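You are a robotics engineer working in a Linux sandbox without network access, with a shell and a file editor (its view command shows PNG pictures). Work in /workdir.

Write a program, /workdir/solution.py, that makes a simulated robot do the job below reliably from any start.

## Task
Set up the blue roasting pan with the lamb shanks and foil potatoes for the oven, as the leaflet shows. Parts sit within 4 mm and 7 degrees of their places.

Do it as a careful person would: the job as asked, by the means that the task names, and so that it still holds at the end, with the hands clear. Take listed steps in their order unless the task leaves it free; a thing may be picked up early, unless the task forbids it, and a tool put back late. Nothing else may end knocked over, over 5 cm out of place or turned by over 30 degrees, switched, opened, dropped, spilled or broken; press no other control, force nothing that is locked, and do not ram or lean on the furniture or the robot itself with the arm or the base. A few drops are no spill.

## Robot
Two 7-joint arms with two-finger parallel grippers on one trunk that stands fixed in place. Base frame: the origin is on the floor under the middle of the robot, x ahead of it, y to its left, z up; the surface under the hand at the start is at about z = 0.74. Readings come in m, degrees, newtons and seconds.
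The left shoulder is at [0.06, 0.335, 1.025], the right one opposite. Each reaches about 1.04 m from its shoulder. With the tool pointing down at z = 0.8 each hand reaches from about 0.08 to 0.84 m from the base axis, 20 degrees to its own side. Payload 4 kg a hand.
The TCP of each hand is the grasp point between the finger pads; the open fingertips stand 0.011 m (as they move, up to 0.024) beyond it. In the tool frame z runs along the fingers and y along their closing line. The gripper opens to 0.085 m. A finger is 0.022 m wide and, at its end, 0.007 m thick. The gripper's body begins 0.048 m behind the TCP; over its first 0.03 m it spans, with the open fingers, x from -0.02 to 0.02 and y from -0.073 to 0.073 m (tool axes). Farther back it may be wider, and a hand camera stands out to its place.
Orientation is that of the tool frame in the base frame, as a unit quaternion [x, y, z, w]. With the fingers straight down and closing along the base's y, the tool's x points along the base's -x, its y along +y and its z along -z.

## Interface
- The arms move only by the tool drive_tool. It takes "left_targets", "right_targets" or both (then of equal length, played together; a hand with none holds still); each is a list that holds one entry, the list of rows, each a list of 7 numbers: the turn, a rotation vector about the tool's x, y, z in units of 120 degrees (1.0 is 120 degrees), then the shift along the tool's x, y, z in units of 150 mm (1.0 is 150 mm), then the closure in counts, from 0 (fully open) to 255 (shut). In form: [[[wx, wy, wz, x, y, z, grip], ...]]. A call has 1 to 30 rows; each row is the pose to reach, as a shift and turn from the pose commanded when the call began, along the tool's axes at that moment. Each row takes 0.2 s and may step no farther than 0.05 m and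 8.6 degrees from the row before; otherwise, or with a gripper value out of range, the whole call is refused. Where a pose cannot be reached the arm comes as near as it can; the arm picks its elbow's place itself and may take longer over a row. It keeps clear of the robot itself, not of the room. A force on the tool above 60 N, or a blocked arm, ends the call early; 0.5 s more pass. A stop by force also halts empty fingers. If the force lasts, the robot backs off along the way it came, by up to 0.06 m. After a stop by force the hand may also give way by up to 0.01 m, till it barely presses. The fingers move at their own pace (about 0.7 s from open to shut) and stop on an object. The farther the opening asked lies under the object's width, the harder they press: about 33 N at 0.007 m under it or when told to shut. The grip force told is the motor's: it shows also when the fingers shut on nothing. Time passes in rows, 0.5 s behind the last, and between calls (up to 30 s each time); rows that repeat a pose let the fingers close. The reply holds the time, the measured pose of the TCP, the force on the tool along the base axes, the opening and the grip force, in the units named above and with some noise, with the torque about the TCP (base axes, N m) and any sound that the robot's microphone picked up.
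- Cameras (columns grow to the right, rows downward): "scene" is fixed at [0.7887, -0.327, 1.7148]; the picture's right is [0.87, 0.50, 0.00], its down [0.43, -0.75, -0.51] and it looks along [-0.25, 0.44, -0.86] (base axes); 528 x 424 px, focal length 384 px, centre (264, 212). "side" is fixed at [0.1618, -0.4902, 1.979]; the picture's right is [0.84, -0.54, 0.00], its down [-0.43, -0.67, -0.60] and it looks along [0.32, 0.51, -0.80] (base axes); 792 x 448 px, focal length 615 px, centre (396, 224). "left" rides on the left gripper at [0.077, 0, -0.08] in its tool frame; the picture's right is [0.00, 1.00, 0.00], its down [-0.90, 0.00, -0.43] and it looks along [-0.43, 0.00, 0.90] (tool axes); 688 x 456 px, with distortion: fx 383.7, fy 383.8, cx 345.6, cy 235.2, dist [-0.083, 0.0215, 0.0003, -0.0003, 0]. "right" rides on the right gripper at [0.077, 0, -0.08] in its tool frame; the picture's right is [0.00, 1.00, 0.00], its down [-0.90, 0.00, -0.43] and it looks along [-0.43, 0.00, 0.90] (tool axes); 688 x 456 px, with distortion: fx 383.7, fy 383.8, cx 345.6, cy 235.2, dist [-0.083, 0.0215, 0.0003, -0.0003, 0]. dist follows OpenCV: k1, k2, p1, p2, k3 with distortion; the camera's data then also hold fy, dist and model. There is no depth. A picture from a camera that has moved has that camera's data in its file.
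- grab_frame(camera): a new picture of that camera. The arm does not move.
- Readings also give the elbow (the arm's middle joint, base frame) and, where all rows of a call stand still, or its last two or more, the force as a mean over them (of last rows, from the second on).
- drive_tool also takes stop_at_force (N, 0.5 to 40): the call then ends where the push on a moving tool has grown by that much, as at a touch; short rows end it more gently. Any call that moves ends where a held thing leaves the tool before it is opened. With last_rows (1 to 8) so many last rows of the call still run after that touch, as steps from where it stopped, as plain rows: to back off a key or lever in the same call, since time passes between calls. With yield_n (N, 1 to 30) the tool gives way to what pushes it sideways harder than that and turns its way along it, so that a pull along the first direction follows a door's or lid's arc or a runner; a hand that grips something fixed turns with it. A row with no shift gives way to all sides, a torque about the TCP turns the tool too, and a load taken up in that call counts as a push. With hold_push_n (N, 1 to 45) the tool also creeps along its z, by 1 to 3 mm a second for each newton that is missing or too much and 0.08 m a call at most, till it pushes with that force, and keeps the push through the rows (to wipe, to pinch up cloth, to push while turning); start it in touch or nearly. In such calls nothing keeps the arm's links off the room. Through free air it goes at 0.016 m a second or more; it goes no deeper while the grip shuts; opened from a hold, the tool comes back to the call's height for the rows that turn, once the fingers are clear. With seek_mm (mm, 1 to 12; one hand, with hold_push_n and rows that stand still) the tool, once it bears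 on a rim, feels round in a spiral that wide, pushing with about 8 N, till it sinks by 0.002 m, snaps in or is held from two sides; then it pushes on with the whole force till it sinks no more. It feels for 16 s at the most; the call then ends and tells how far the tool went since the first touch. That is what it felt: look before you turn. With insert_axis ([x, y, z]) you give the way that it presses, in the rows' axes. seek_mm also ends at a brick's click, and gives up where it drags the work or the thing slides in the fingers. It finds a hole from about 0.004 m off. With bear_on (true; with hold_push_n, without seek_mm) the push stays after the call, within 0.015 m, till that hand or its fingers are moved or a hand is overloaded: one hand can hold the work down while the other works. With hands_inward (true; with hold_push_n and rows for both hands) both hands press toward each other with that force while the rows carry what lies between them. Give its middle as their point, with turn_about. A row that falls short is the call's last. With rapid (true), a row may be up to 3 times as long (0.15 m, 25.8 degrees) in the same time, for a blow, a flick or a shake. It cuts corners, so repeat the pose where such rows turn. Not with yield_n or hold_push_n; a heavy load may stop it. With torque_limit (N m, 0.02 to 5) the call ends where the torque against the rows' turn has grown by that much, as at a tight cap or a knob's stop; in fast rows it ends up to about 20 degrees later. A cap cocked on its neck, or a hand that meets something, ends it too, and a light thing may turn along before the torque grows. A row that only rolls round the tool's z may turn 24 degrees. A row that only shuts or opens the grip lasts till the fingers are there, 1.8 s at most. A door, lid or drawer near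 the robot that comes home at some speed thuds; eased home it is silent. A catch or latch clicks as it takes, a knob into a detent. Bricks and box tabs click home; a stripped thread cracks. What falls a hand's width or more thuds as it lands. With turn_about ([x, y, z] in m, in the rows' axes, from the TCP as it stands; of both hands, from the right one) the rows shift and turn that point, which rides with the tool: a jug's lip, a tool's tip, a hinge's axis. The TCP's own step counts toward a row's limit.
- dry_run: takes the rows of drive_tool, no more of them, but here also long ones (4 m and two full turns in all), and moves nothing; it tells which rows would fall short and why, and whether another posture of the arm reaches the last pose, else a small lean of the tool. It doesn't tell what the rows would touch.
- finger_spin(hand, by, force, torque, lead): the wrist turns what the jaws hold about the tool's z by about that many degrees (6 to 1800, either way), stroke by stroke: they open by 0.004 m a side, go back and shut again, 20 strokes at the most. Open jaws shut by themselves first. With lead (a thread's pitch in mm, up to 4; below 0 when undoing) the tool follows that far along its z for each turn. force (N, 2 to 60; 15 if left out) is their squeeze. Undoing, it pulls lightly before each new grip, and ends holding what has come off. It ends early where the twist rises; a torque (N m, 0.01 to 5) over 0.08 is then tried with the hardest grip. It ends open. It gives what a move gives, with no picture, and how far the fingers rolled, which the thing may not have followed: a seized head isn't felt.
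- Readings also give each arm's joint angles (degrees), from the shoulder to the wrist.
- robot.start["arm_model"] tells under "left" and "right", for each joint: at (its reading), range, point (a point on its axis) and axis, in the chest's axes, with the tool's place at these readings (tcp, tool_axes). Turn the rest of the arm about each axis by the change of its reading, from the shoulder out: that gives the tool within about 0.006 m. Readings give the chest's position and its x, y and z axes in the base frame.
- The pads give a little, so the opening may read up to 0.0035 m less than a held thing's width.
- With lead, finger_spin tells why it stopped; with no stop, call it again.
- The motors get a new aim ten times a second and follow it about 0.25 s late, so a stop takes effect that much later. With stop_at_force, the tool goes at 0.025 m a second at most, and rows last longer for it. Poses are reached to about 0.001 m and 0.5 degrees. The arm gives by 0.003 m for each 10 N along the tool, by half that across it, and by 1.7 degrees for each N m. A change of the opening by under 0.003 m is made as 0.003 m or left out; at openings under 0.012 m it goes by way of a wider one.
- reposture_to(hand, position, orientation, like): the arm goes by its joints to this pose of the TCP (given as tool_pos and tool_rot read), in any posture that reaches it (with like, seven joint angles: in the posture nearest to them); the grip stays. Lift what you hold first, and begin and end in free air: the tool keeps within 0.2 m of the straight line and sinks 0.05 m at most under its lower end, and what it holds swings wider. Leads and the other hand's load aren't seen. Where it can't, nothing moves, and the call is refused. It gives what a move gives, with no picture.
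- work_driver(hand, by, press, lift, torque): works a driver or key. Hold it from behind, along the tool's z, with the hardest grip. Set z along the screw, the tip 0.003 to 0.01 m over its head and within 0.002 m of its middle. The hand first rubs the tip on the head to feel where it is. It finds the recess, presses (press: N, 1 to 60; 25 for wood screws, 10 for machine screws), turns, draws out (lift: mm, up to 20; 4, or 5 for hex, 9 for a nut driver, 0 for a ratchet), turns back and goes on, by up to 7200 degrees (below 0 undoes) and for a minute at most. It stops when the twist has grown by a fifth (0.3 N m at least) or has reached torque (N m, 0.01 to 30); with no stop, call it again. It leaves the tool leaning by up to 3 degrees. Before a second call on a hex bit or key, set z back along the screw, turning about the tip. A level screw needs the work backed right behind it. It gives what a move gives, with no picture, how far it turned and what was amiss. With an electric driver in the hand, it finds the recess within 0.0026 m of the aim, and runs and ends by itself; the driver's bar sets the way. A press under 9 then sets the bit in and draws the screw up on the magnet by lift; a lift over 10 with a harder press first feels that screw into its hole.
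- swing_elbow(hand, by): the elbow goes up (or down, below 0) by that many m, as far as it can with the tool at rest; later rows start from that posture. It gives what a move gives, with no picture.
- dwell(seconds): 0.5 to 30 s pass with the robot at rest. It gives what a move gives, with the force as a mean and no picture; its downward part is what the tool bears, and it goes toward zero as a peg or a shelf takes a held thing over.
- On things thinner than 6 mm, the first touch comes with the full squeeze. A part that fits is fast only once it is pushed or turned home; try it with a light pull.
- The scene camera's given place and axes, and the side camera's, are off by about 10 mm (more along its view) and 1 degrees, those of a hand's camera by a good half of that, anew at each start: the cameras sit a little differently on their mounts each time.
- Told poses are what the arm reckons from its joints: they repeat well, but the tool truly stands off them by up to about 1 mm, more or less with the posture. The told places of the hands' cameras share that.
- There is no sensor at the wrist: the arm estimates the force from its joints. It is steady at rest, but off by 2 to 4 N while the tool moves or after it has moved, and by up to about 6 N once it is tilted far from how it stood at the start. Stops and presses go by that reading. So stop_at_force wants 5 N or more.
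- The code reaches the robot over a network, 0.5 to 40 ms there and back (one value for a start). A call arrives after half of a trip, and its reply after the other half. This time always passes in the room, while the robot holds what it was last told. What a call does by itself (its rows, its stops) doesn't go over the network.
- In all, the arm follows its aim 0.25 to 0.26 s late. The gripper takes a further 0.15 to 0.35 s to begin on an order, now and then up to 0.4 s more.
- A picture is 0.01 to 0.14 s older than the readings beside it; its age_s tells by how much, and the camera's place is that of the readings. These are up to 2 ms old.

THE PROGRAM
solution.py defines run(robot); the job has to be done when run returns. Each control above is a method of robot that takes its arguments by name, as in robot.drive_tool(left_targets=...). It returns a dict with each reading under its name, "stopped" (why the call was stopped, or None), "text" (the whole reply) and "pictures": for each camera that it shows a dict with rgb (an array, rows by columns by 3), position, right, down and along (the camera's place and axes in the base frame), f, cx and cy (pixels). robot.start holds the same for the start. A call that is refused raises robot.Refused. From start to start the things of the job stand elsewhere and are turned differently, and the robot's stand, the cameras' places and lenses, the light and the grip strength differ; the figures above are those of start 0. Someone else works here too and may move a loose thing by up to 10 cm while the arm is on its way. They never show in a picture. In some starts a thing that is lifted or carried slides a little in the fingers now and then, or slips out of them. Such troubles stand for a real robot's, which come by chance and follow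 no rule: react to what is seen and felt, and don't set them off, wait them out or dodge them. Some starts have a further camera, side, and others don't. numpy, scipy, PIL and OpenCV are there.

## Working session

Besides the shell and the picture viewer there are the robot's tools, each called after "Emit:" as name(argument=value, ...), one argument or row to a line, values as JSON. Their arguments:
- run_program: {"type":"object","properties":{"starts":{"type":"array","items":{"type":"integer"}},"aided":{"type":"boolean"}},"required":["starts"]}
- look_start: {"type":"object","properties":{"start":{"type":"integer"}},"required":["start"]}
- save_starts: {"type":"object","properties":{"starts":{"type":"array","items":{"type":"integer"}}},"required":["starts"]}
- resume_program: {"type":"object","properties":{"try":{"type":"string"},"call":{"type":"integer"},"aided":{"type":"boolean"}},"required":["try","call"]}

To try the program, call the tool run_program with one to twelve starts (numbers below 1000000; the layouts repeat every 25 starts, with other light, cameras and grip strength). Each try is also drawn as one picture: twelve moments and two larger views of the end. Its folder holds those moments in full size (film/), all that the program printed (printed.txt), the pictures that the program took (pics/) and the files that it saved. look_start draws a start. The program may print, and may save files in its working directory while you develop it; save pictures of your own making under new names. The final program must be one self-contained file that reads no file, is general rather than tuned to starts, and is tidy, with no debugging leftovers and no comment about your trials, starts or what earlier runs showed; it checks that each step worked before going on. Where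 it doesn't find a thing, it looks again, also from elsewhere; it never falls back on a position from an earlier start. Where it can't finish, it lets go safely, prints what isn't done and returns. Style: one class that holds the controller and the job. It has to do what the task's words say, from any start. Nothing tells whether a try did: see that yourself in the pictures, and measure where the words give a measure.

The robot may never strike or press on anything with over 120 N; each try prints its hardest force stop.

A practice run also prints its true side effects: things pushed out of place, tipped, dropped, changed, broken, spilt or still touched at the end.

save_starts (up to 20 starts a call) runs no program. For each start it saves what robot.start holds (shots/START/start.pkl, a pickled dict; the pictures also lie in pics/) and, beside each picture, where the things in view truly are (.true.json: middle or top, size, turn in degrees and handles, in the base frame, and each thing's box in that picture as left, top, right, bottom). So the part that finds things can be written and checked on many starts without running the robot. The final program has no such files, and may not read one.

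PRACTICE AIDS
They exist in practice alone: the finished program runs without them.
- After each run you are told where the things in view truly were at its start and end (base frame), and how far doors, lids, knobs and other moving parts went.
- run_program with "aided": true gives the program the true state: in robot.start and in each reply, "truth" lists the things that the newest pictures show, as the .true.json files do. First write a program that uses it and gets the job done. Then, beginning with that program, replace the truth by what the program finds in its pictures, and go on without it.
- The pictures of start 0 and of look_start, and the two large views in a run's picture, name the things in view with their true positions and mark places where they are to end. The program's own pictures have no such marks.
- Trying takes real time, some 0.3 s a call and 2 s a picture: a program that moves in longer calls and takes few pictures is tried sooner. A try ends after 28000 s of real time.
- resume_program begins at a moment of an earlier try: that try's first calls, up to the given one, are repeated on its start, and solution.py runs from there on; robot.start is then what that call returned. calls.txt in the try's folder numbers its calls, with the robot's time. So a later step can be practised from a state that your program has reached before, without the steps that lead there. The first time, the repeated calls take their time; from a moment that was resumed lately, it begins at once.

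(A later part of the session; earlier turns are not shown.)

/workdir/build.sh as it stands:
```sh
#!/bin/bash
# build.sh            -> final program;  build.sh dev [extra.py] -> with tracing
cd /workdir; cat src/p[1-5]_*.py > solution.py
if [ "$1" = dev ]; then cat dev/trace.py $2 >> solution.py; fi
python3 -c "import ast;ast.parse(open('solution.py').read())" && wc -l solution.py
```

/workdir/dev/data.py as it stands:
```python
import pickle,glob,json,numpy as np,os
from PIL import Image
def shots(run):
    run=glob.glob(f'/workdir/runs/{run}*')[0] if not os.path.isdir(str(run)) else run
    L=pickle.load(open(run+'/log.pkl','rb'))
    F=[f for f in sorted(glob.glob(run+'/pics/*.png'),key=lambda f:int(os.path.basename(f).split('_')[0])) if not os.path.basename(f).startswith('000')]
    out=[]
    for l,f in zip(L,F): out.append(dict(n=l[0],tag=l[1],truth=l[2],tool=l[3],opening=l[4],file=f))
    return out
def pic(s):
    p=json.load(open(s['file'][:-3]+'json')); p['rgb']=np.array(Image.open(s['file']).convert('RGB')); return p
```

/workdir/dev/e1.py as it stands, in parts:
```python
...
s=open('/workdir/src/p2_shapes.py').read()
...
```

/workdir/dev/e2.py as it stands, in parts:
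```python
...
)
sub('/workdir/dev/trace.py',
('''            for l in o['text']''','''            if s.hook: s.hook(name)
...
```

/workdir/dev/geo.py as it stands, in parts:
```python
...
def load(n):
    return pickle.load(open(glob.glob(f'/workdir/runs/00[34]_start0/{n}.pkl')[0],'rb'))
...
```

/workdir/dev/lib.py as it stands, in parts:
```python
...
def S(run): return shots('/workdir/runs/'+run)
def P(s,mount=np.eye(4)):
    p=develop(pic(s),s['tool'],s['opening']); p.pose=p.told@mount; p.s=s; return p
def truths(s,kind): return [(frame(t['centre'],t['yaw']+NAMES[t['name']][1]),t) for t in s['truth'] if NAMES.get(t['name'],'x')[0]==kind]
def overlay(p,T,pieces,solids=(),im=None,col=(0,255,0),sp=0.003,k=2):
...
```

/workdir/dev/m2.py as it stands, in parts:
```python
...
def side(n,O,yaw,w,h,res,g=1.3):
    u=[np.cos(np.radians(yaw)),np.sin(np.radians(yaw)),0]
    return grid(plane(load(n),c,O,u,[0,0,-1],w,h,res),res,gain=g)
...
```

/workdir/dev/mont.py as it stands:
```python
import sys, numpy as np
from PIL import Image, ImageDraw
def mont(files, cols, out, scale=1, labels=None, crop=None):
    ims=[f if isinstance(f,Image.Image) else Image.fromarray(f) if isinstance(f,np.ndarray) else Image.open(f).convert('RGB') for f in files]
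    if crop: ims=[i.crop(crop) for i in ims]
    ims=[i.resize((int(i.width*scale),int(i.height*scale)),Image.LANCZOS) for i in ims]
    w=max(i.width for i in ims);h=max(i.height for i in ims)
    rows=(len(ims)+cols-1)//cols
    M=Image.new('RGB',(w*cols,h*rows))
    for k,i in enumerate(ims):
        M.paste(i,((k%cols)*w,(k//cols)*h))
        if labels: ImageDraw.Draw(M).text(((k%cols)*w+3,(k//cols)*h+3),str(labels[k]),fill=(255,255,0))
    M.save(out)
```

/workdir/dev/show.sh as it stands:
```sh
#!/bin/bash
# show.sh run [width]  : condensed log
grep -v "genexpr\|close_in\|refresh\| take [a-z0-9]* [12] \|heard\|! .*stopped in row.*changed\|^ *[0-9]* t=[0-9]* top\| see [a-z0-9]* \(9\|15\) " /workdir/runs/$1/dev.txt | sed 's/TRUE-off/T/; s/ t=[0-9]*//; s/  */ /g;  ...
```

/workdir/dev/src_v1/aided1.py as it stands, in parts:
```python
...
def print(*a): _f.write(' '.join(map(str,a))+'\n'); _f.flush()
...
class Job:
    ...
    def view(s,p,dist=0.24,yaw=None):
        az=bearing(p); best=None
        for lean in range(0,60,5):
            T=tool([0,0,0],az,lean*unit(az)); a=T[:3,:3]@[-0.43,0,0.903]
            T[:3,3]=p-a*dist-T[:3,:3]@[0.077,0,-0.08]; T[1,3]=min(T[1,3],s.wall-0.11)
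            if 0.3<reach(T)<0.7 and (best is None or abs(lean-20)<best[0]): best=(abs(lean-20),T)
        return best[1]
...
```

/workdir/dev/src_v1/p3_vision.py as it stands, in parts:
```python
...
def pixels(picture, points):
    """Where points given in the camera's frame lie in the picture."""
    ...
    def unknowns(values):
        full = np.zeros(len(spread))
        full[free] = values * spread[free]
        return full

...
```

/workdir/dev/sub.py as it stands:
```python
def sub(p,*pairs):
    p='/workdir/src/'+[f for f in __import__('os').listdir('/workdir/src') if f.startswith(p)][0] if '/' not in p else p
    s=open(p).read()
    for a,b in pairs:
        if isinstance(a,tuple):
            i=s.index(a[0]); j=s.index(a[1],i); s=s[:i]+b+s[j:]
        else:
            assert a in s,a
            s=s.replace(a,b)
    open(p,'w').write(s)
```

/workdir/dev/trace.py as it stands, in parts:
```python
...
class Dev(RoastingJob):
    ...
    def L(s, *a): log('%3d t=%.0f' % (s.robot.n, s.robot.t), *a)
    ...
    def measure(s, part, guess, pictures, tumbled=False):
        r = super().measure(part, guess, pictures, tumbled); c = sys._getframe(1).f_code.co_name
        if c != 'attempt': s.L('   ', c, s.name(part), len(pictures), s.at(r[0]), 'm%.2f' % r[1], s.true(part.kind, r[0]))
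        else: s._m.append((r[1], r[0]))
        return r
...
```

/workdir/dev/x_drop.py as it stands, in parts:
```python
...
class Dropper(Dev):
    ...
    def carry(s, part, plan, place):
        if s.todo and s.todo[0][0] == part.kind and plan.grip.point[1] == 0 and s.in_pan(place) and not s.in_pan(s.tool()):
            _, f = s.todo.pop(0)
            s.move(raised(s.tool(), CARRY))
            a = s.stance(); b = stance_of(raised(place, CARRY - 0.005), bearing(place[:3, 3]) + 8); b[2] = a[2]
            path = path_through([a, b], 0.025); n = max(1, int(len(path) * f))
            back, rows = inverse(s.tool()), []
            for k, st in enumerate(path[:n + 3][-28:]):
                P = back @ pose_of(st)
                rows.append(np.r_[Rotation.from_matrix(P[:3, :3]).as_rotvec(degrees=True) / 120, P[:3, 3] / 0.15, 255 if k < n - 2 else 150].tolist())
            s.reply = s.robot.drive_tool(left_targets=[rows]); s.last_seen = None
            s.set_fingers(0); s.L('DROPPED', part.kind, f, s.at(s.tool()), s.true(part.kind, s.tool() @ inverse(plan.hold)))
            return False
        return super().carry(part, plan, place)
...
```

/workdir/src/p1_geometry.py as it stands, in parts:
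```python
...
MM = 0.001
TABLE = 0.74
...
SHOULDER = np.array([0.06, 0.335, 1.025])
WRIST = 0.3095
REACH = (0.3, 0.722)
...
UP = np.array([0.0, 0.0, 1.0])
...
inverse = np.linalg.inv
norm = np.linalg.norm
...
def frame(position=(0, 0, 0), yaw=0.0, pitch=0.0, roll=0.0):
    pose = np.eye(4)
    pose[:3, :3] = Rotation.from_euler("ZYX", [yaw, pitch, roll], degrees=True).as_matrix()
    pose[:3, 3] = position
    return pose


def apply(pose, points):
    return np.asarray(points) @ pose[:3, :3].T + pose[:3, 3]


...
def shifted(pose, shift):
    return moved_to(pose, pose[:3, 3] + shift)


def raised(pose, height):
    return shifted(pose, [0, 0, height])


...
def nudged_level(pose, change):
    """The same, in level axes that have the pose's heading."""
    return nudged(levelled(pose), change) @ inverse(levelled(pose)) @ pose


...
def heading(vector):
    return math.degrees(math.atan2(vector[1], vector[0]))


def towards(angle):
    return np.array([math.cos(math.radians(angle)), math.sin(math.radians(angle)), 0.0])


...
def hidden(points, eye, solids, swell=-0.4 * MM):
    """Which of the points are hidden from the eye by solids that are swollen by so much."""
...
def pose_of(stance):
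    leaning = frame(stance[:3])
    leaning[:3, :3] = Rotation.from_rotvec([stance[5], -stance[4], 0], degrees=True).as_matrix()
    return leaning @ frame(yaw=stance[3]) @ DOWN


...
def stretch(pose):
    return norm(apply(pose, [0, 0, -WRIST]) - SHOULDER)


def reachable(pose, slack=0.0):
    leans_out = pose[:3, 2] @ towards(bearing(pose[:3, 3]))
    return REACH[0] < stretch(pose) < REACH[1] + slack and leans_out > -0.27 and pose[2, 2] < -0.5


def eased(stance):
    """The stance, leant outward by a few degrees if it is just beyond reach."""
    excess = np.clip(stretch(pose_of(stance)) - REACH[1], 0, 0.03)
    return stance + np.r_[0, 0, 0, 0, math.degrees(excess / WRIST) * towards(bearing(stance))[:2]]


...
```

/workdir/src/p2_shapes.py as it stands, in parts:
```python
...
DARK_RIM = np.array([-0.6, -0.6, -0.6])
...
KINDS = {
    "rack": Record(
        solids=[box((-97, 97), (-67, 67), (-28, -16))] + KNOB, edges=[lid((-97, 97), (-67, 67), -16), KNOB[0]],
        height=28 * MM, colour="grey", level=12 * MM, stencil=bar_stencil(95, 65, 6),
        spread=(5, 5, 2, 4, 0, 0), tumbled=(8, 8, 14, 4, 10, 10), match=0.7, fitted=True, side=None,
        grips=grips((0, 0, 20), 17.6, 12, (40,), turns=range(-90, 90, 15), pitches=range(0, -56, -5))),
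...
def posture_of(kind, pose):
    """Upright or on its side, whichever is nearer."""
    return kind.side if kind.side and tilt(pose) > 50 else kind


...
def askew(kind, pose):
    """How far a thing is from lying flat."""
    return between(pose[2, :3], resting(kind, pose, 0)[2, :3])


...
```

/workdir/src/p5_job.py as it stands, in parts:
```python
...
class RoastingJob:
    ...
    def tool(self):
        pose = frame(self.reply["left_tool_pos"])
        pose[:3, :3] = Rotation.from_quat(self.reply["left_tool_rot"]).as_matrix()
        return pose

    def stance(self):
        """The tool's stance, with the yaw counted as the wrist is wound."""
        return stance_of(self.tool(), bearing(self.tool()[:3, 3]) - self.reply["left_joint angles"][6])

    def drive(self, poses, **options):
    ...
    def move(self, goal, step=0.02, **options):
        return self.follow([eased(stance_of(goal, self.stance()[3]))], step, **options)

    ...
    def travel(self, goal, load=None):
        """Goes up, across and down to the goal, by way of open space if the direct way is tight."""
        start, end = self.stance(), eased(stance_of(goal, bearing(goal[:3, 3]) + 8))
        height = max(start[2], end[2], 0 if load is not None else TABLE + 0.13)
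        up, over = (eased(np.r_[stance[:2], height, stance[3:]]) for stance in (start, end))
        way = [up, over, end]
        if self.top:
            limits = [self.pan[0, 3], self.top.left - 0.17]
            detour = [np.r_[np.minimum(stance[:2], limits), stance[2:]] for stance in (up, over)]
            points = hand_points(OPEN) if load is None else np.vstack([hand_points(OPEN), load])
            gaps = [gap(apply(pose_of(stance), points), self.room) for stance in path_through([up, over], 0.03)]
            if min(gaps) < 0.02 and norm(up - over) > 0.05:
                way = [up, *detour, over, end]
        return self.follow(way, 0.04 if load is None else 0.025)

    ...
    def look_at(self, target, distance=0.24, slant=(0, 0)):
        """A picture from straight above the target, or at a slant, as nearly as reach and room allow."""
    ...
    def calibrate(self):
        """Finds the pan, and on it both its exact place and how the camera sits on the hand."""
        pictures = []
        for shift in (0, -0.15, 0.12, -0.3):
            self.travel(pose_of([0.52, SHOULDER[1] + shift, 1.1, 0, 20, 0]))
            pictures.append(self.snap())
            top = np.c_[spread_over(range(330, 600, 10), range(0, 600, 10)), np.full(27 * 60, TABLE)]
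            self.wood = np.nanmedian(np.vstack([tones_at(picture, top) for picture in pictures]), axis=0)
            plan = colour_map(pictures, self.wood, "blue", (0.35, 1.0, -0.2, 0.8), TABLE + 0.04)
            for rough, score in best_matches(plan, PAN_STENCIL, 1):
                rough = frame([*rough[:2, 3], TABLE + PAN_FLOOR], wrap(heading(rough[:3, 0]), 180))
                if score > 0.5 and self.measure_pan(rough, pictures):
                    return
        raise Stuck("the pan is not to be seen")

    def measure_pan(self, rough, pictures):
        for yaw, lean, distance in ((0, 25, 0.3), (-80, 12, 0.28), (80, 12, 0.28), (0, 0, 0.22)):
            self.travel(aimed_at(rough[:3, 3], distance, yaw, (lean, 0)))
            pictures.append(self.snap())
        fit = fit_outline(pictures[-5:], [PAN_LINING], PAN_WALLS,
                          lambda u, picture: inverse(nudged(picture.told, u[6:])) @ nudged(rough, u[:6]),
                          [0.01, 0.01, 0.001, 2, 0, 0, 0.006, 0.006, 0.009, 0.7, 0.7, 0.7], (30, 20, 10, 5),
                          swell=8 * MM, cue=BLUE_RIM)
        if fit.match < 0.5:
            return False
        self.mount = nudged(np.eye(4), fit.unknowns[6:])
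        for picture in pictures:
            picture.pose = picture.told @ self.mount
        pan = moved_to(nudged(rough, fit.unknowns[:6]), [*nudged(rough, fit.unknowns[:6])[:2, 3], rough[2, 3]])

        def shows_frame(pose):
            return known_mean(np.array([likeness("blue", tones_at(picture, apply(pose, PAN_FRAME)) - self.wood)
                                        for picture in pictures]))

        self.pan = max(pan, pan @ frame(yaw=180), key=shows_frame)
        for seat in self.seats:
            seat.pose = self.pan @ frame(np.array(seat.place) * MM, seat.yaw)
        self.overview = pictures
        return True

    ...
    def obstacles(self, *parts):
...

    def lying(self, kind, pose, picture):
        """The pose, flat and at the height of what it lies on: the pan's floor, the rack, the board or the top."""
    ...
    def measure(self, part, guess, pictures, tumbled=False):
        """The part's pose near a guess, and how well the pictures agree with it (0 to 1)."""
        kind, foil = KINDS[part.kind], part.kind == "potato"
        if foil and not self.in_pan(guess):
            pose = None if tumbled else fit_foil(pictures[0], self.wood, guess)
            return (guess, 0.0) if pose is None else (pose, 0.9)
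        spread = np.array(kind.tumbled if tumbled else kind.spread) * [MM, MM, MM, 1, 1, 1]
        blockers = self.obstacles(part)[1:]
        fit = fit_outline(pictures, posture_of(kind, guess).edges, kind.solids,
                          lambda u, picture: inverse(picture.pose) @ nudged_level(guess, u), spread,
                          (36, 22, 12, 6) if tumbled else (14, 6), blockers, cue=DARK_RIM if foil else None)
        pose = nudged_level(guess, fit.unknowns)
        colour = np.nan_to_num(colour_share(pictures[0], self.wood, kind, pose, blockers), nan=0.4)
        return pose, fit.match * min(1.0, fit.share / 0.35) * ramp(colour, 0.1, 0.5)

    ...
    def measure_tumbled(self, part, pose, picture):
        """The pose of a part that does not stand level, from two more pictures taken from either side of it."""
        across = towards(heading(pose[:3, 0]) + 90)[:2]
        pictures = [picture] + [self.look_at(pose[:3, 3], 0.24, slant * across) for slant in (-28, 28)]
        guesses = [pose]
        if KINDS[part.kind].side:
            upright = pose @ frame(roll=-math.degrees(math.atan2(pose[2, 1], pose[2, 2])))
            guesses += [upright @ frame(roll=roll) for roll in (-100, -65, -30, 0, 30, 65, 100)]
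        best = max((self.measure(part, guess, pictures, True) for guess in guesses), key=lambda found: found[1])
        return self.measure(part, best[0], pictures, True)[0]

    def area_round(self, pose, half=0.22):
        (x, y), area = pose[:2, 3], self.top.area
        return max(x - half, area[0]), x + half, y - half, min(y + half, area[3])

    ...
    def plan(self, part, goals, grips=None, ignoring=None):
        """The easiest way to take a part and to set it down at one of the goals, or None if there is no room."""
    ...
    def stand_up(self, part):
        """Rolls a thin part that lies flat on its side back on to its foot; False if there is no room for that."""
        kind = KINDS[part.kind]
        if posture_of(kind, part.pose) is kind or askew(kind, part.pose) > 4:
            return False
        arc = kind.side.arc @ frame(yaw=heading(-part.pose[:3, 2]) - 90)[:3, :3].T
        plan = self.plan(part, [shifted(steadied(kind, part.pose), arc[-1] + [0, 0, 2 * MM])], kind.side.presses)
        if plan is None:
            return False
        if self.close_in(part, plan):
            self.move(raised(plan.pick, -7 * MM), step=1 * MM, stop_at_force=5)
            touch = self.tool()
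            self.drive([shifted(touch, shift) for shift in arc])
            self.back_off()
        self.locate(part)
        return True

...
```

View /workdir/view/a.png

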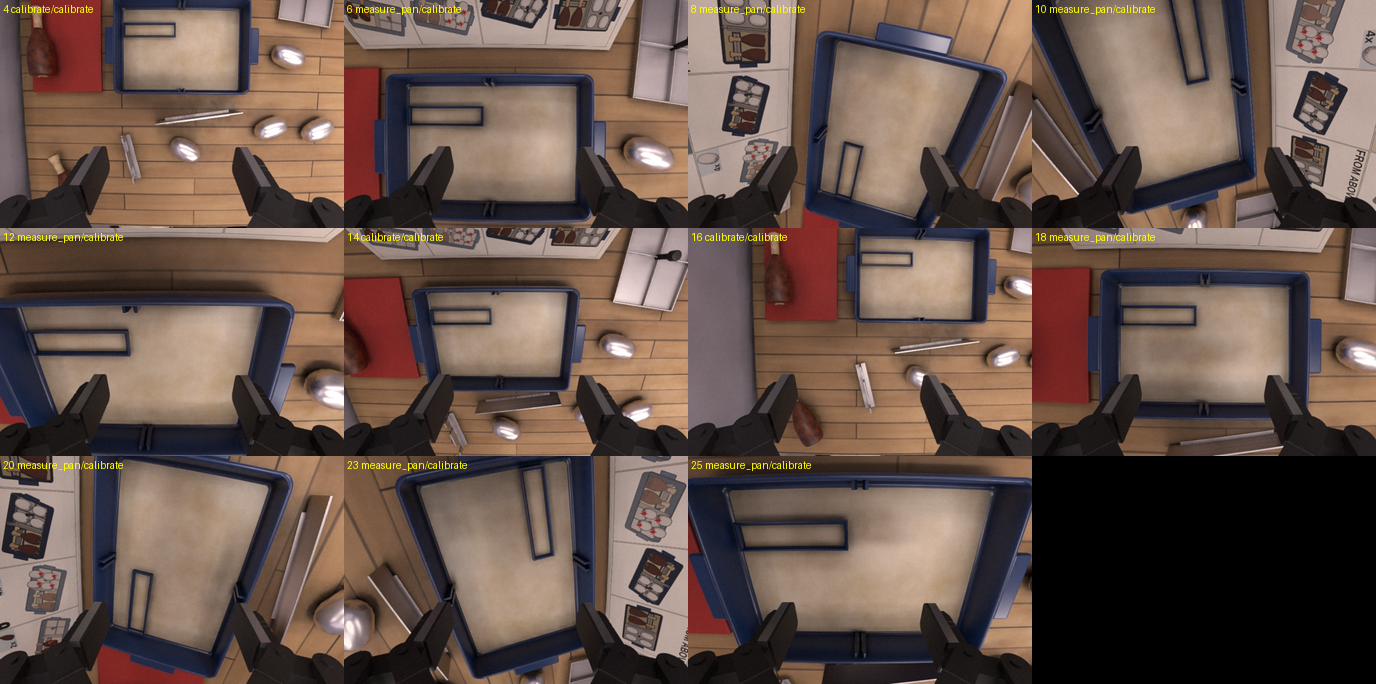

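```bash
cd /workdir/dev && cat > e3.py <<'E'
from sub import sub
sub('p3',
('def fit_outline(pictures, pieces, solids, to_camera, spread, reaches, blockers=(), swell=3 * MM, cue=None):',
 'def fit_outline(pictures, pieces, solids, to_camera, spread, reaches, blockers=(), swell=3 * MM, cue=None, rim=False):'),
('''    unknown may be off, and reaches are the search widths of the passes in pixels. The result holds the
    unknowns, how well the edges agree (0 to 1) and the share of the outline that was in view.
''','''    unknown may be off, and reaches are the search widths of the passes in pixels. With rim, edges that lie
    in front of the thing's own solids are left out. The result holds the unknowns, how well the edges
    agree (0 to 1) and the share of the outline that was in view.
'''),
('''            showing = ~hidden(points, inverse(view)[:3, 3], solids)
''','''            lens = inverse(view)[:3, 3]
            showing = ~hidden(points + 0.3 * rim * (points - lens), lens, solids)
'''))
E
python3 e3.py; cat > t_side.py <<'E'
from lib import *
K=KINDS['divider']; ims=[]
for run,sets in (('011_start9',[(50,52,54),(76,78,80)]),('011_start3',[(71,73,75),(89,91,93),(120,122,124),(172,174,176)])):
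    m,pan,wood=pickle.load(open(f'../runs/{run}/cal.pkl','rb')); sh={s['n']:s for s in S(run)}
    for ns in sets:
        pp=[P(sh[n],m) for n in ns]; G=truths(pp[0].s,'divider')[0][0]
        for rim in (False,True):
            out=[]
            for roll in (-99,99):
                T=G@frame(roll=roll)
                r=fit_outline(pp,K.side.edges,K.solids,lambda u,p:inverse(p.pose)@nudged_level(T,u),[.006,.006,.014,4,10,14],(36,22,12,6),rim=rim)
                r2=fit_outline(pp,K.side.edges,K.solids,lambda u,p:inverse(p.pose)@nudged_level(T,u),[.005,.005,.002,4,0,0],(14,6),rim=rim)
                out.append('%s r%.0f m%.2f | flat %s m%.2f'%((r.unknowns[:3]*1000).round(1),roll+r.unknowns[5],r.match,(r2.unknowns[:3]*1000).round(1),r2.match))
                if rim and ns[0]==50: ims+=[overlay(p,nudged_level(T,r2.unknowns),K.side.edges,K.solids,sp=.005)[150:750,300:1100] for p in pp]
            print(ns[0],int(rim),*out)
mont(ims,3,'../view/a.png',.6)
E
python3 t_side.py
```

```text
50 0 [-0.5  1.5 -0.4] r-83 m0.55 | flat [-0.2  0.6 -3.7] m0.48 [-0.6  0.9 -0.7] r96 m0.72 | flat [-0.7  0.3 -0.4] m0.70
50 1 [-0.5  1.5 -0.4] r-84 m0.58 | flat [-0.   1.4 -0. ] m0.46 [-0.6  0.5 -0.3] r99 m0.77 | flat [-0.7  0.5 -0.3] m0.78
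76 0 [-0.4  0.8 -3. ] r-93 m0.57 | flat [-0.6  0.6 -4.6] m0.47 [-0.6  0.4 -0.8] r99 m0.75 | flat [-0.7  0.3 -0.8] m0.74
76 1 [-0.6  0.8 -0.6] r-83 m0.58 | flat [ 0.8  1.2 -0.8] m0.49 [-0.6  0.2 -0.8] r99 m0.81 | flat [-0.7  0.2 -0.8] m0.82
71 0 [ 0.4  0.5 -3.1] r-67 m0.59 | flat [-0.6  0.1 -3. ] m0.48 [ 0.2  0.3 -0.3] r97 m0.76 | flat [ 0.3 -0.1 -0.1] m0.68
71 1 [ 2.   2.2 -4.1] r-79 m0.60 | flat [-0.8  0.8 -0.2] m0.53 [0.2 0.1 0.1] r99 m0.80 | flat [0.3 0.1 0.1] m0.81
89 0 [-1.6  1.5  1.5] r-60 m0.68 | flat [ 1.4  1.3 -0.3] m0.45 [ 0.3  0.7 -0.6] r95 m0.77 | flat [ 0.3  0.4 -0.1] m0.71
89 1 [0.8 1.6 2.3] r-96 m0.59 | flat [0.9 1.9 1.6] m0.53 [ 0.3  0.6 -0.4] r96 m0.82 | flat [0.3 0.5 0. ] m0.82
120 0 [ 0.1  0.6 -1.9] r-92 m0.56 | flat [-0.1  0.4 -3.6] m0.46 [ 0.2  0.5 -0.4] r96 m0.76 | flat [ 0.   0.1 -0.2] m0.70
120 1 [ 0.1  0.6 -2.3] r-91 m0.61 | flat [0.8 1.2 0.6] m0.51 [ 0.   0.  -0.1] r99 m0.81 | flat [ 0.   0.1 -0.1] m0.81
172 0 [ 0.5  0.6 -1.9] r-92 m0.58 | flat [ 0.7  0.4 -3.3] m0.47 [ 0.5  0.5 -0.2] r96 m0.78 | flat [0.6 0.1 0.2] m0.70
172 1 [ 0.5  1.6 -0.5] r-86 m0.61 | flat [-0.2  1.   0.4] m0.51 [0.5 0.1 0.2] r99 m0.81 | flat [0.5 0.  0.2] m0.81
```

View /workdir/view/a.png

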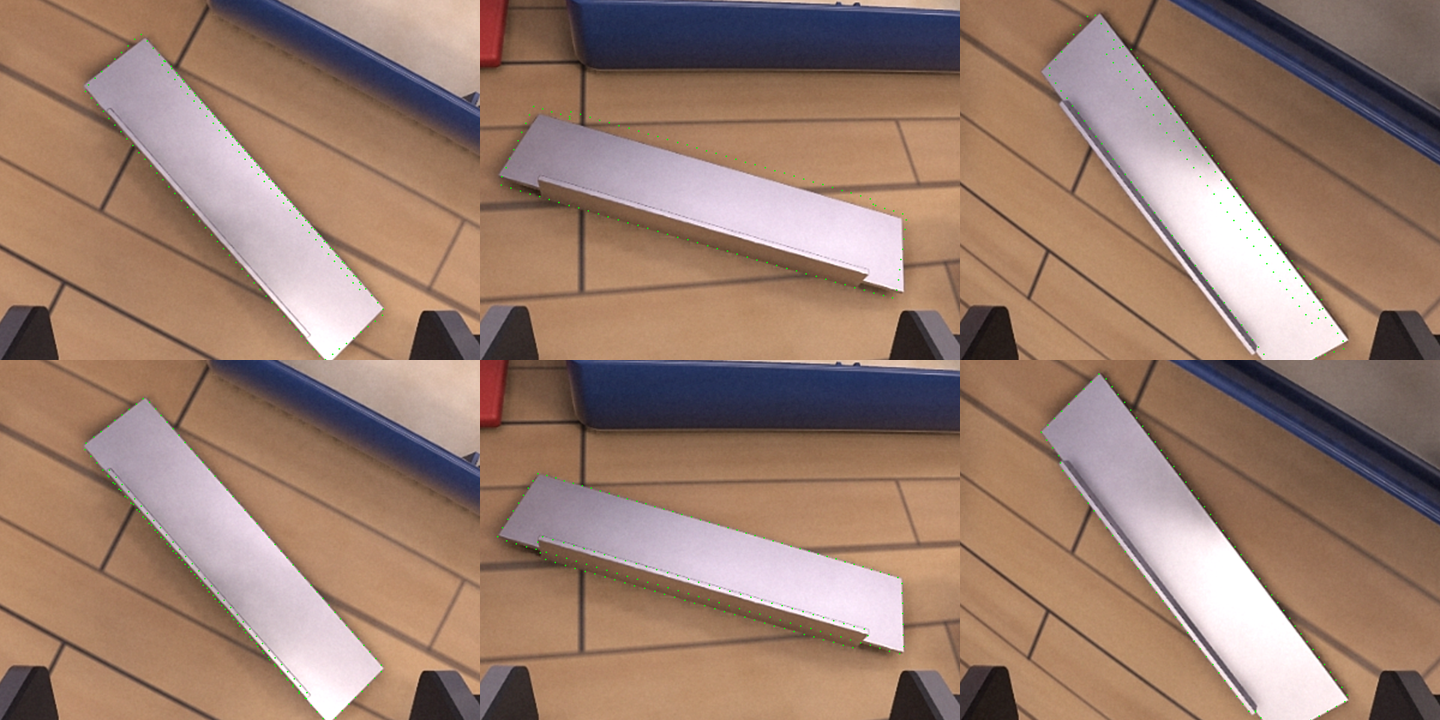

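```bash
cd /workdir/dev && cat > e4.py <<'E'
from sub import sub
sub('p1',
('''    return REACH[0] < stretch(pose) < REACH[1] + slack and leans_out > -0.27 and pose[2, 2] < -0.5
''','''    off_trunk = norm(apply(pose, [0, 0, -WRIST])[:2]) > 0.27
    return REACH[0] < stretch(pose) < REACH[1] + slack and leans_out > -0.27 and pose[2, 2] < -0.5 and off_trunk
'''))
sub('p5',
('''        height = max(start[2], end[2], 0 if load is not None else TABLE + 0.13)
        up, over = (eased(np.r_[stance[:2], height, stance[3:]]) for stance in (start, end))
''','''        height = TABLE + 0.13 if load is None else max(start[2], end[2])
        up, over = (eased(np.r_[stance[:2], max(stance[2], height), stance[3:]]) for stance in (start, end))
'''),
('''            self.travel(pose_of([0.52, SHOULDER[1] + shift, 1.1, 0, 20, 0]))
''','''            self.travel(pose_of([0.57, SHOULDER[1] + shift, 1.1, 0, 28, 0]))
'''),
('range(330, 600, 10), range(0, 600, 10)), np.full(27 * 60, TABLE)]','range(400, 600, 10), range(0, 600, 10)), np.full(20 * 60, TABLE)]'),
('        self.overview = pictures\n','        self.overview = pictures[-5:]\n'),
('''        fit = fit_outline(pictures, posture_of(kind, guess).edges, kind.solids,
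                          lambda u, picture: inverse(picture.pose) @ nudged_level(guess, u), spread,
                          (36, 22, 12, 6) if tumbled else (14, 6), blockers, cue=DARK_RIM if foil else None)
''','''        fit = fit_outline(pictures, posture.edges, kind.solids,
                          lambda u, picture: inverse(picture.pose) @ nudged_level(guess, u), spread,
                          (36, 22, 12, 6) if tumbled else (14, 6), blockers,
                          cue=DARK_RIM if foil else None, rim=posture is kind.side)
'''),
('''        blockers = self.obstacles(part)[1:]
        fit = fit_o''','''        posture, blockers = posture_of(kind, guess), self.obstacles(part)[1:]
        fit = fit_o'''),
(('        across = towards(heading(pose[:3, 0]) + 90)','    def area_round'),'''        kind, across = KINDS[part.kind], towards(heading(pose[:3, 0]) + 90)[:2]
        pictures = [picture] + [self.look_at(pose[:3, 3], 0.24, slant * across) for slant in (-28, 28)]
        guesses = [pose]
        if kind.side:
            upright = pose @ frame(roll=-math.degrees(math.atan2(pose[2, 1], pose[2, 2])))
            guesses += [upright @ frame(roll=roll) for roll in (-100, -65, -30, 0, 30, 65, 100)]
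        guesses = [self.measure(part, guess, pictures, True)[0] for guess in guesses]
        pose = max((self.measure(part, guess, pictures, True) for guess in guesses), key=lambda found: found[1])[0]
        flat = self.lying(part.kind, pose, picture)
        if askew(kind, pose) < 5 and abs(pose - flat)[2, 3] < 3 * MM:
            return self.measure(part, flat, pictures)[0]
        return pose

'''),
('''            self.move(raised(plan.pick, -7 * MM), step=1 * MM, stop_at_force=5)
            touch = self.tool()
            self.drive([shifted(touch, shift) for shift in arc])
''','''            if not self.move(raised(plan.pick, -5.5 * MM), step=1 * MM, stop_at_force=5):
                self.move(raised(self.tool(), -2.2 * MM))
            self.drive([shifted(self.tool(), shift) for shift in arc])
'''),
)
sub('/workdir/dev/trace.py',("        if c != 'attempt': s.L(","        if c in ('<genexpr>', '<listcomp>'): pass\n        elif c != 'attempt': s.L("))
sub('/workdir/dev/x_drop.py',("255 if k < n - 2 else 150","255 if k < n + 1 else 150"),("path[:n + 3][-28:]","path[:n + 5][:28]"))
E
python3 e4.py; cp x_drop.py x_d1.py; echo "SEED=2; KS=('divider','rest'); FR=(0.2,1.0); NDROP=3" >> x_d1.py; cd .. && ./build.sh dev dev/x_d1.py
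cat > dev/brief.sh <<'E'
#!/bin/bash
for r in "$@"; do echo "#### $r"; /workdir/dev/show.sh $r 110 | grep -v "took\|released\|carried\| see \|== seat\|lowered\|STAND-UP?\| pan \[" ; done
E
chmod +x dev/brief.sh
```

```text
1438 solution.py
```

Emit:
run_program(
  starts=[3,5,6],
  aided=true,
)

```text
start 3: the program ran to its end; ended at 508 s after 277 calls; force stops 0; side effects: none; picture: runs/012_start3/film.png
truly, at the start (base frame, m): pan divider middle [0.518, 0.274, 0.762], turned 8.0 degrees; bone rest middle [0.415, 0.439, 0.761], turned 13.0 degrees; potato rack middle [0.846, 0.004, 0.768], turned -97.0 degrees; lamb shank middle [0.694, 0.643, 0.779], turned 4.0 degrees; lamb shank middle [0.352, 0.598, 0.769], turned 24.0 degrees; foil-wrapped potato middle [0.493, 0.097, 0.764], turned -67.0 degrees; foil-wrapped potato middle [0.438, 0.303, 0.764], turned -119.0 degrees; foil-wrapped potato middle [0.665, 0.061, 0.764], turned -109.0 degrees; foil-wrapped potato middle [0.489, -0.025, 0.764], turned 119.0 degrees; flame ring middle [0.58, -0.22, 0.746], turned -90.0 degrees; blue roasting pan middle [0.68, 0.315, 0.766], turned -90.0 degrees; gas knob middle [0.513, -0.31, 0.752], turned -90.0 degrees; red meat board middle [0.693, 0.597, 0.745], turned -90.0 degrees
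truly, at the end (base frame, m): pan divider middle [0.681, 0.315, 0.767], turned 90.0 degrees; bone rest middle [0.726, 0.391, 0.766], turned 90.0 degrees; potato rack middle [0.846, 0.004, 0.768], turned -97.0 degrees; lamb shank middle [0.694, 0.643, 0.779], turned 4.0 degrees; lamb shank middle [0.352, 0.598, 0.769], turned 24.0 degrees; foil-wrapped potato middle [0.493, 0.097, 0.764], turned -67.0 degrees; foil-wrapped potato middle [0.437, 0.313, 0.764], turned -125.0 degrees; foil-wrapped potato middle [0.665, 0.061, 0.764], turned -109.0 degrees; foil-wrapped potato middle [0.489, -0.025, 0.764], turned 119.0 degrees; gas jet middle [0.515, -0.37, 0.749], turned -90.0 degrees; blue roasting pan middle [0.68, 0.315, 0.766], turned -90.0 degrees; gas knob middle [0.513, -0.31, 0.752], turned -90.0 degrees; flame cap middle [0.508, -0.583, 0.747], turned -90.0 degrees
Cannot go on: test over
Not done: the rack is not in its place at (0, -77) mm from the pan's middle.
Not done: the shank is not in its place at (0, 109) mm from the pan's middle.
Not done: the shank is not in its place at (0, 43) mm from the pan's middle.
Not done: the potato is not in its place at (48, -110) mm from the pan's middle.
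Not done: the potato is not in its place at (-48, -110) mm from the pan's middle.
Not done: the potato is not in its place at (48, -44) mm from the pan's middle.
Not done: the potato is not in its place at (-48, -44) mm from the pan's middle.

start 5: the program ran to its end; ended at 299 s after 172 calls; force stops 0; side effects: none; picture: runs/012_start5/film.png
truly, at the start (base frame, m): pan divider middle [0.418, 0.308, 0.762], turned -79.0 degrees; bone rest middle [0.426, 0.516, 0.761], turned -97.0 degrees; potato rack middle [0.853, 0.072, 0.768], turned -94.0 degrees; lamb shank middle [0.557, 0.7, 0.779], turned 177.0 degrees; lamb shank middle [0.665, 0.605, 0.779], turned -2.0 degrees; foil-wrapped potato middle [0.433, 0.221, 0.764], turned -29.0 degrees; foil-wrapped potato middle [0.647, 0.117, 0.764], turned 153.0 degrees; foil-wrapped potato middle [0.503, -0.051, 0.764], turned -72.0 degrees; foil-wrapped potato middle [0.411, 0.086, 0.764], turned -124.0 degrees; flame ring middle [0.58, -0.17, 0.746], turned -90.0 degrees; red meat board middle [0.664, 0.651, 0.745], turned -89.0 degrees
truly, at the end (base frame, m): pan divider middle [0.68, 0.364, 0.767], turned -90.0 degrees; bone rest middle [0.726, 0.44, 0.766], turned -90.0 degrees; potato rack middle [0.853, 0.072, 0.768], turned -94.0 degrees; lamb shank middle [0.557, 0.7, 0.779], turned 177.0 degrees; lamb shank middle [0.665, 0.605, 0.779], turned -2.0 degrees; foil-wrapped potato middle [0.433, 0.221, 0.764], turned -29.0 degrees; foil-wrapped potato middle [0.647, 0.117, 0.764], turned 153.0 degrees; foil-wrapped potato middle [0.503, -0.051, 0.764], turned -72.0 degrees; foil-wrapped potato middle [0.411, 0.086, 0.764], turned -124.0 degrees; inner crown middle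 [0.513, -0.447, 0.748], turned -90.0 degrees; blue roasting pan middle [0.68, 0.365, 0.766], turned -90.0 degrees; gas jet middle [0.515, -0.32, 0.749], turned -90.0 degrees; flame cap middle [0.508, -0.533, 0.747], turned -90.0 degrees; gas knob middle [0.513, -0.26, 0.752], turned -90.0 degrees
Cannot go on: test over
Not done: the rack is not in its place at (0, -77) mm from the pan's middle.
Not done: the shank is not in its place at (0, 109) mm from the pan's middle.
Not done: the shank is not in its place at (0, 43) mm from the pan's middle.
Not done: the potato is not in its place at (48, -110) mm from the pan's middle.
Not done: the potato is not in its place at (-48, -110) mm from the pan's middle.
Not done: the potato is not in its place at (48, -44) mm from the pan's middle.
Not done: the potato is not in its place at (-48, -44) mm from the pan's middle.

start 6: the simulator could not run this start; take another
```

```bash
cd /workdir && dev/brief.sh 012_start3 012_start5 012_start6 | head -120
```

```text
#### 012_start3
 ! 7 left hand out of reach, approached as far as the arm can: row 13 (row 13: joint 4 at its end (1 is at the
 ! 10 left hand out of reach, approached as far as the arm can: row 2 (row 2: joint 4 at its end (1 is at the 
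 ! 12 left hand out of reach, approached as far as the arm can: row 4 (row 4: joint 4 at its end (1 is at the 
 33 take divider8 c8 x0 w3 o20 r20 (0,0) -> [0. 0. 22.] -179.9
 41 DROPPED divider 0.65 [0.4 -1. 114.9] -0.3 T [12.2 -20.1 -69.8] -90 tilt 93
 49 measure_tumbled divider8 3 [-11.7 18.8 27.1] 168.3 T92 m0.78 T [0.1 -0.3 -0.1] -78 tilt 93
 49 measure_tumbled divider8 3 [-12.5 18.8 24.7] 168.4 T96 m0.60 T [-0.7 -0.4 2.3] -78 tilt 93
 49 measure_tumbled divider8 3 [-11.2 17.6 28.] 168.4 T67 m0.64 T [0.9 -1.3 -1.] -78 tilt 93
 49 measure_tumbled divider8 3 [-19.1 14.9 18.2] 169.0 T45 m0.52 T [-6.4 -5.5 8.8] -79 tilt 93
 49 measure_tumbled divider8 3 [-11.4 25.7 42.8] 168.4 T26 m0.41 T [-1. 6.6 -15.8] -78 tilt 93
 49 measure_tumbled divider8 3 [-12.5 18.9 25.7] 168.4 T88 m0.82 T [-0.6 -0.3 1.3] -78 tilt 93
 49 measure_tumbled divider8 3 [-13.5 19.8 21.6] 168.4 T73 m0.68 T [-1.8 0.4 5.4] -78 tilt 93
 49 measure_tumbled divider8 3 [-11.8 18.8 27.] 168.4 T91 m0.78 T [0.1 -0.3 0.] -78 tilt 93
 49 STAND-UP False [-11.8 18.8 27.] 168.4 T90 T [0.1 -0.3 0.] -78 tilt 93
 49 take divider8 c65 x0 w2 o22 r22 (0,-90) -> [-246. -110. -0.2] 168.4 T99
 ! 56 stopped in row 2 : the held thing left the tool
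 72 measure_tumbled divider8 3 [-6. 18. 25.6] 168.0 T92 m0.79 T [-0.1 -0.1 0.4] -81 tilt 92
 72 measure_tumbled divider8 3 [-6.7 18. 23.3] 168.0 T97 m0.60 T [-0.8 -0.2 2.7] -81 tilt 92
 72 measure_tumbled divider8 3 [-5.7 16.7 26.7] 168.1 T68 m0.64 T [0.3 -1.3 -0.7] -81 tilt 92
 72 measure_tumbled divider8 3 [-5.2 18.4 24.4] 168.1 T71 m0.69 T [0.5 0.4 1.6] -81 tilt 92
 72 measure_tumbled divider8 3 [-21.2 28. 45.9] 168.0 T27 m0.46 T [-17.1 6.5 -19.9] -81 tilt 92
 72 measure_tumbled divider8 3 [-11.3 19. 25.3] 168.0 T87 m0.81 T [-5.6 -0.3 0.7] -81 tilt 92
 72 measure_tumbled divider8 3 [-6. 17.8 25.5] 168.0 T90 m0.77 T [-0.1 -0.3 0.5] -81 tilt 92
 72 measure_tumbled divider8 3 [-6. 18. 25.6] 168.0 T92 m0.79 T [-0.1 -0.1 0.4] -81 tilt 92
 72 STAND-UP False [-6. 18. 25.6] 168.0 T92 T [-0.1 -0.1 0.4] -81 tilt 92
 72 take divider8 c65 x0 w2 o22 r22 (0,-90) -> [-246. -110. -0.2] 168.0 T99
 ! 78 stopped in row 4 : the held thing left the tool
 94 measure_tumbled divider8 3 [-6.7 15.7 25.8] -11.3 T88 m0.57 T [-0.2 0.3 0.2] -81 tilt 92
 94 measure_tumbled divider8 3 [-6.8 16.1 25.6] -11.2 T92 m0.78 T [-0. -0.1 0.4] -81 tilt 92
 94 measure_tumbled divider8 3 [-6.8 16. 25.1] -11.1 T88 m0.72 T [-0.1 0. 0.9] -81 tilt 92
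 94 measure_tumbled divider8 3 [-7.1 16.2 24.1] -11.2 T87 m0.82 T [0.3 -0.1 1.9] -81 tilt 92
 94 measure_tumbled divider8 3 [0.9 21.4 40.] -11.1 T27 m0.47 T [-6.5 -6.8 -14.] -81 tilt 92
 94 measure_tumbled divider8 3 [-9.2 11.3 16.1] -11.2 T44 m0.51 T [1.4 5.1 9.9] -81 tilt 92
 94 measure_tumbled divider8 3 [-6.6 15. 26.6] -11.2 T68 m0.63 T [-0.4 1. -0.6] -81 tilt 92
 94 measure_tumbled divider8 3 [-6.7 15.7 25.8] -11.3 T88 m0.58 T [-0.2 0.3 0.2] -81 tilt 92
 94 STAND-UP False [-6.8 16.1 25.6] -11.2 T92 T [-0. -0.1 0.4] -81 tilt 92
 94 take divider8 c65 x0 w2 o22 r22 (0,-90) -> [-246. -110. -0.2] -11.2 T99
111 measure_tumbled divider8 3 [-245.4 -110.9 0.] -11.2 T98 m0.78 T [-0.4 -0.1 -0.] 0 tilt 99
111 measure_tumbled divider8 3 [-245.4 -110.9 0.] -11.2 T98 m0.78 T [-0.3 -0.1 -0.] 0 tilt 99
111 measure_tumbled divider8 3 [-245.5 -111. -0.] -11.2 T97 m0.78 T [-0.3 -0. 0.] 0 tilt 99
111 measure_tumbled divider8 3 [-244.9 -111.4 -1.] -11.3 T95 m0.85 T [-1. 0.3 1.] 0 tilt 99
111 measure_tumbled divider8 3 [-242.4 -111. -0.4] -11.3 T63 m0.70 T [-3.3 -0.6 0.4] 0 tilt 99
111 measure_tumbled divider8 3 [-246.9 -110.1 -0.4] -11.3 T63 m0.70 T [1.3 -0.6 0.4] 0 tilt 99
111 measure_tumbled divider8 3 [-243.2 -112.5 1.5] -11.3 T60 m0.67 T [-2.9 1. -1.5] 0 tilt 99
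111 measure_tumbled divider8 3 [-245.5 -111. 0.] -11.3 T82 m0.60 T [-0.3 -0. -0.] 0 tilt 99
111 measure_tumbled divider8 3 [-245.5 -111. 0.1] -11.3 T99 m0.79 T [-0.3 -0. -0.1] 0 tilt 99
122 STAND-UP True [-251.6 -139.3 17.] 169.3 T [0.2 -0.3 -0.] -0 tilt 0
122 take divider8 c5 x0 w3 o20 r20 (0,0) -> [0. 0. 22.] -179.9
130 DROPPED divider 0.41 [-62.8 -34.8 115.3] -2.7 T [97.8 25.9 -64.2] 69 tilt 102
140 measure_tumbled divider8 3 [-162. -57.3 34.4] 10.6 T59 m0.67 T [0.5 1.3 -1.4] 55 tilt 102
140 measure_tumbled divider8 3 [-161.6 -56.3 33.3] 10.5 T102 m0.79 T [-0.1 0.3 -0.3] 55 tilt 102
140 measure_tumbled divider8 3 [-161.1 -56.4 33.3] 9.7 T95 m0.62 T [-0.6 0.6 -0.3] 56 tilt 102
140 measure_tumbled divider8 3 [-163.8 -56.3 22.4] 10.6 T77 m0.65 T [2.1 0. 10.6] 55 tilt 102
140 measure_tumbled divider8 3 [-169.6 -57.2 30.] 10.5 T61 m0.70 T [7.9 -0.2 3.] 55 tilt 102
140 measure_tumbled divider8 3 [-170.8 -57.5 29.5] 10.5 T61 m0.70 T [9.1 -0.1 3.5] 55 tilt 102
140 measure_tumbled divider8 3 [-162. -57.3 34.4] 10.6 T59 m0.67 T [0.5 1.3 -1.4] 55 tilt 102
140 measure_tumbled divider8 3 [-162. -57.6 34.2] 10.5 T99 m0.54 T [0.5 1.6 -1.2] 55 tilt 102
140 STAND-UP False [-161.6 -56.3 33.3] 10.5 T102 T [-0.1 0.4 -0.3] 55 tilt 102
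140 take divider8 c67 x0 w2 o22 r22 (0,-90) -> [-246. -110. -0.2] 10.5 T99
158 measure_tumbled divider8 3 [-245.4 -110.8 -0.3] 10.8 T98 m0.78 T [-0.2 0.9 0.3] 0 tilt 99
158 measure_tumbled divider8 3 [-245.5 -110.5 -0.4] 10.8 T99 m0.78 T [-0.2 0.6 0.4] 0 tilt 99
158 measure_tumbled divider8 3 [-245.4 -110.8 -0.3] 10.8 T98 m0.78 T [-0.2 0.9 0.3] 0 tilt 99
158 measure_tumbled divider8 3 [-246.5 -111.3 -1.6] 10.8 T95 m0.86 T [0.9 1.2 1.6] 0 tilt 99
158 measure_tumbled divider8 3 [-246.6 -119.1 16.1] 10.8 T17 m0.39 T [2.5 8.8 -16.1] 0 tilt 99
158 measure_tumbled divider8 3 [-246.3 -110.4 -1.] 10.8 T63 m0.69 T [0.5 0.4 1.] 0 tilt 99
158 measure_tumbled divider8 3 [-244.8 -111.7 0.9] 10.8 T61 m0.66 T [-0.6 1.9 -0.9] 0 tilt 99
158 measure_tumbled divider8 3 [-245.5 -110.4 -0.1] 10.8 T79 m0.59 T [-0.2 0.5 0.1] 0 tilt 99
158 measure_tumbled divider8 3 [-245.4 -110.8 -0.2] 10.8 T99 m0.79 T [-0.2 0.9 0.2] 0 tilt 99
168 STAND-UP True [-241.9 -137.7 17.1] 10.9 T [1.3 0.5 -0.1] 0 tilt 0
168 take divider8 c6 x0 w3 o20 r20 (0,0) -> [0. 0. 22.] 0.1
176 DROPPED divider 0.36 [-60.2 -34.4 114.5] 2.9 T [-95.8 -1.7 -44.4] 1 tilt 21
 ! 178 stopped in row 7 : the held thing left the tool
178 SLIPPED 0.0 [-197.4 -112.6 116.6] 9.1 T [-30.7 25.9 -81.5] -4 tilt 0
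184 take divider8 c9 x0 w3 o20 r20 (-10,0) -> [0. 0. 22.] 0.1
197 SEATED divider8 (0, 0, 22) [1.1 -0.5 -0.3] T [1.2 0.1 0.] -0 tilt 0
199 take rest7 c8 x0 w4 o20 r20 (0,0) -> [45.9 76.1 21.] 90.1
207 DROPPED rest 0.37 [-49.6 89.6 122.3] 66.5 T [-11.1 129.5 -94.2] 12 tilt 106
219 measure_tumbled rest7 3 [-172.9 130.7 2.9] -101.6 T109 m0.68 T [-0.3 0. 0.1] -0 tilt 106
219 measure_tumbled rest7 3 [-168.7 130.6 0.5] -101.5 T118 m0.46 T [0.3 -4.1 2.5] -0 tilt 106
219 measure_tumbled rest7 3 [-170.5 130.3 8.5] -101.5 T36 m0.55 T [-0.3 -2.4 -5.5] -0 tilt 106
219 measure_tumbled rest7 3 [-174.2 129.5 -0.3] -101.5 T47 m0.61 T [-1.8 1. 3.3] -1 tilt 106
219 measure_tumbled rest7 3 [-177.1 131.5 11.5] -101.4 T16 m0.48 T [-0.4 4.3 -8.5] -1 tilt 106
219 measure_tumbled rest7 3 [-164.8 126.3 13.7] -101.5 T22 m0.10 T [-3.1 -8.8 -10.7] -0 tilt 106
219 measure_tumbled rest7 3 [-171.9 130.6 -1.6] -101.5 T87 m0.55 T [-0.2 -1. 4.6] -0 tilt 106
219 measure_tumbled rest7 3 [-172.9 130.7 2.9] -101.6 T108 m0.68 T [-0.4 0. 0.1] -0 tilt 106
219 measure_tumbled rest7 3 [-172.9 130.7 2.4] -101.6 T106 m0.66 T [-0.4 0. 0.6] -0 tilt 106
219 STAND-UP False [-172.9 130.7 2.4] -101.6 T106 T [-0.4 0. 0.6] -0 tilt 106
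219 take rest7 c72 x0 w5 o22 r22 (0,-90) -> [-216. 190. 2.2] -101.6 T106
236 measure_tumbled rest7 3 [-215.5 190.2 2.5] -101.5 T108 m0.68 T [0. 0.7 0.5] -0 tilt 106
236 measure_tumbled rest7 3 [-211.6 188. 0.6] -101.5 T117 m0.48 T [-1.4 -3.5 2.4] -1 tilt 106
236 measure_tumbled rest7 3 [-213.2 189.6 3.1] -101.4 T42 m0.59 T [-0.1 -1.7 -0.1] -1 tilt 106
236 measure_tumbled rest7 3 [-216.6 189.1 -0.3] -101.5 T47 m0.57 T [-1.3 1.6 3.3] -0 tilt 106
236 measure_tumbled rest7 3 [-219.8 191.2 11.] -101.5 T16 m0.42 T [0.1 5.1 -8.] -1 tilt 106
236 measure_tumbled rest7 3 [-206.1 190.9 13.5] -101.5 T24 m0.10 T [2.6 -8.3 -10.5] -0 tilt 106
236 measure_tumbled rest7 3 [-215. 190. -6.8] -101.6 T72 m0.56 T [-0.1 0.2 9.8] -0 tilt 106
236 measure_tumbled rest7 3 [-215.5 190.2 2.4] -101.5 T108 m0.68 T [0. 0.7 0.6] -0 tilt 106
236 measure_tumbled rest7 3 [-215.5 190.2 2.1] -101.4 T106 m0.66 T [0. 0.7 0.9] -1 tilt 106
245 STAND-UP True [-191.5 184.1 16.7] 81.2 T [0. -0.7 -0.7] -0 tilt 0
245 take rest7 c11 x0 w4 o20 r20 (0,0) -> [45.9 76.1 21.] 90.1
253 DROPPED rest 0.2 [-40.8 115. 121.9] 87.0 T [24.7 63.4 -28.8] -3 tilt 0
263 measure_tumbled rest7 3 [-102.7 142.5 68.1] 84.5 m0.87 T [0.6 0.2 -0.1] -0 tilt 0
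263 measure_tumbled rest7 3 [-113.2 141.2 61.4] 84.4 T99 m0.40 T [2.8 -10.2 6.6] -0 tilt 0
263 measure_tumbled rest7 3 [-114.2 142.3 63.6] 89.2 T55 m0.36 T [0.9 -11.4 4.4] -5 tilt 0
263 measure_tumbled rest7 3 [-102.7 142.5 68.1] 84.5 m0.87 T [0.6 0.2 -0.1] -0 tilt 0
263 measure_tumbled rest7 3 [-102.7 142.5 68.1] 84.5 m0.87 T [0.6 0.2 -0.1] -0 tilt 0
263 measure_tumbled rest7 3 [-102.7 142.5 68.1] 84.5 m0.87 T [0.6 0.2 -0.1] -0 tilt 0
263 measure_tumbled rest7 3 [-111.6 143.2 61.7] 84.6 T88 m0.42 T [0.7 -8.8 6.3] -1 tilt 0
263 measure_tumbled rest7 3 [-109.5 143.1 66.1] 87.2 T108 m0.37 T [0.3 -6.7 1.9] -3 tilt 0
263 take rest7 c12 x0 w4 o20 r20 (0,0) -> [45.9 76.1 21.] 90.1
276 SEATED rest7 (46, 76, 21) [-0.4 -0.2 1.6] T [0. -0.3 0.] -0 tilt 0
FINAL div(1,0) res(-0,0)
END t 508.2 calls 277 open 7 tries [8, 5, 0, 0, 0, 0, 0, 0, 0]
#### 012_start5
 22 take divider8 c5 x0 w3 o20 r20 (0,0) -> [0. 0. 22.] -0.1
 30 DROPPED divider 0.94 [-0.2 0.2 115.3] 0.2 T [0.5 0.3 -0.2] -0 tilt 0
 ! 32 stopped in row 5 : the held thing left the tool
 32 SLIPPED 0.0 [-106.9 -22.6 115.5] 4.4 T [71.1 8.7 -47.4] -3 tilt 17
 42 measure_tumbled divider8 3 [-38.2 -9.7 49.5] 0.8 T17 m0.80 T [1.4 0.2 0.5] 0 tilt 17
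 42 measure_tumbled divider8 3 [-43.3 -2.7 43.5] 0.7 T119 m0.25 T [6.5 -6.9 6.5] 0 tilt 17
```

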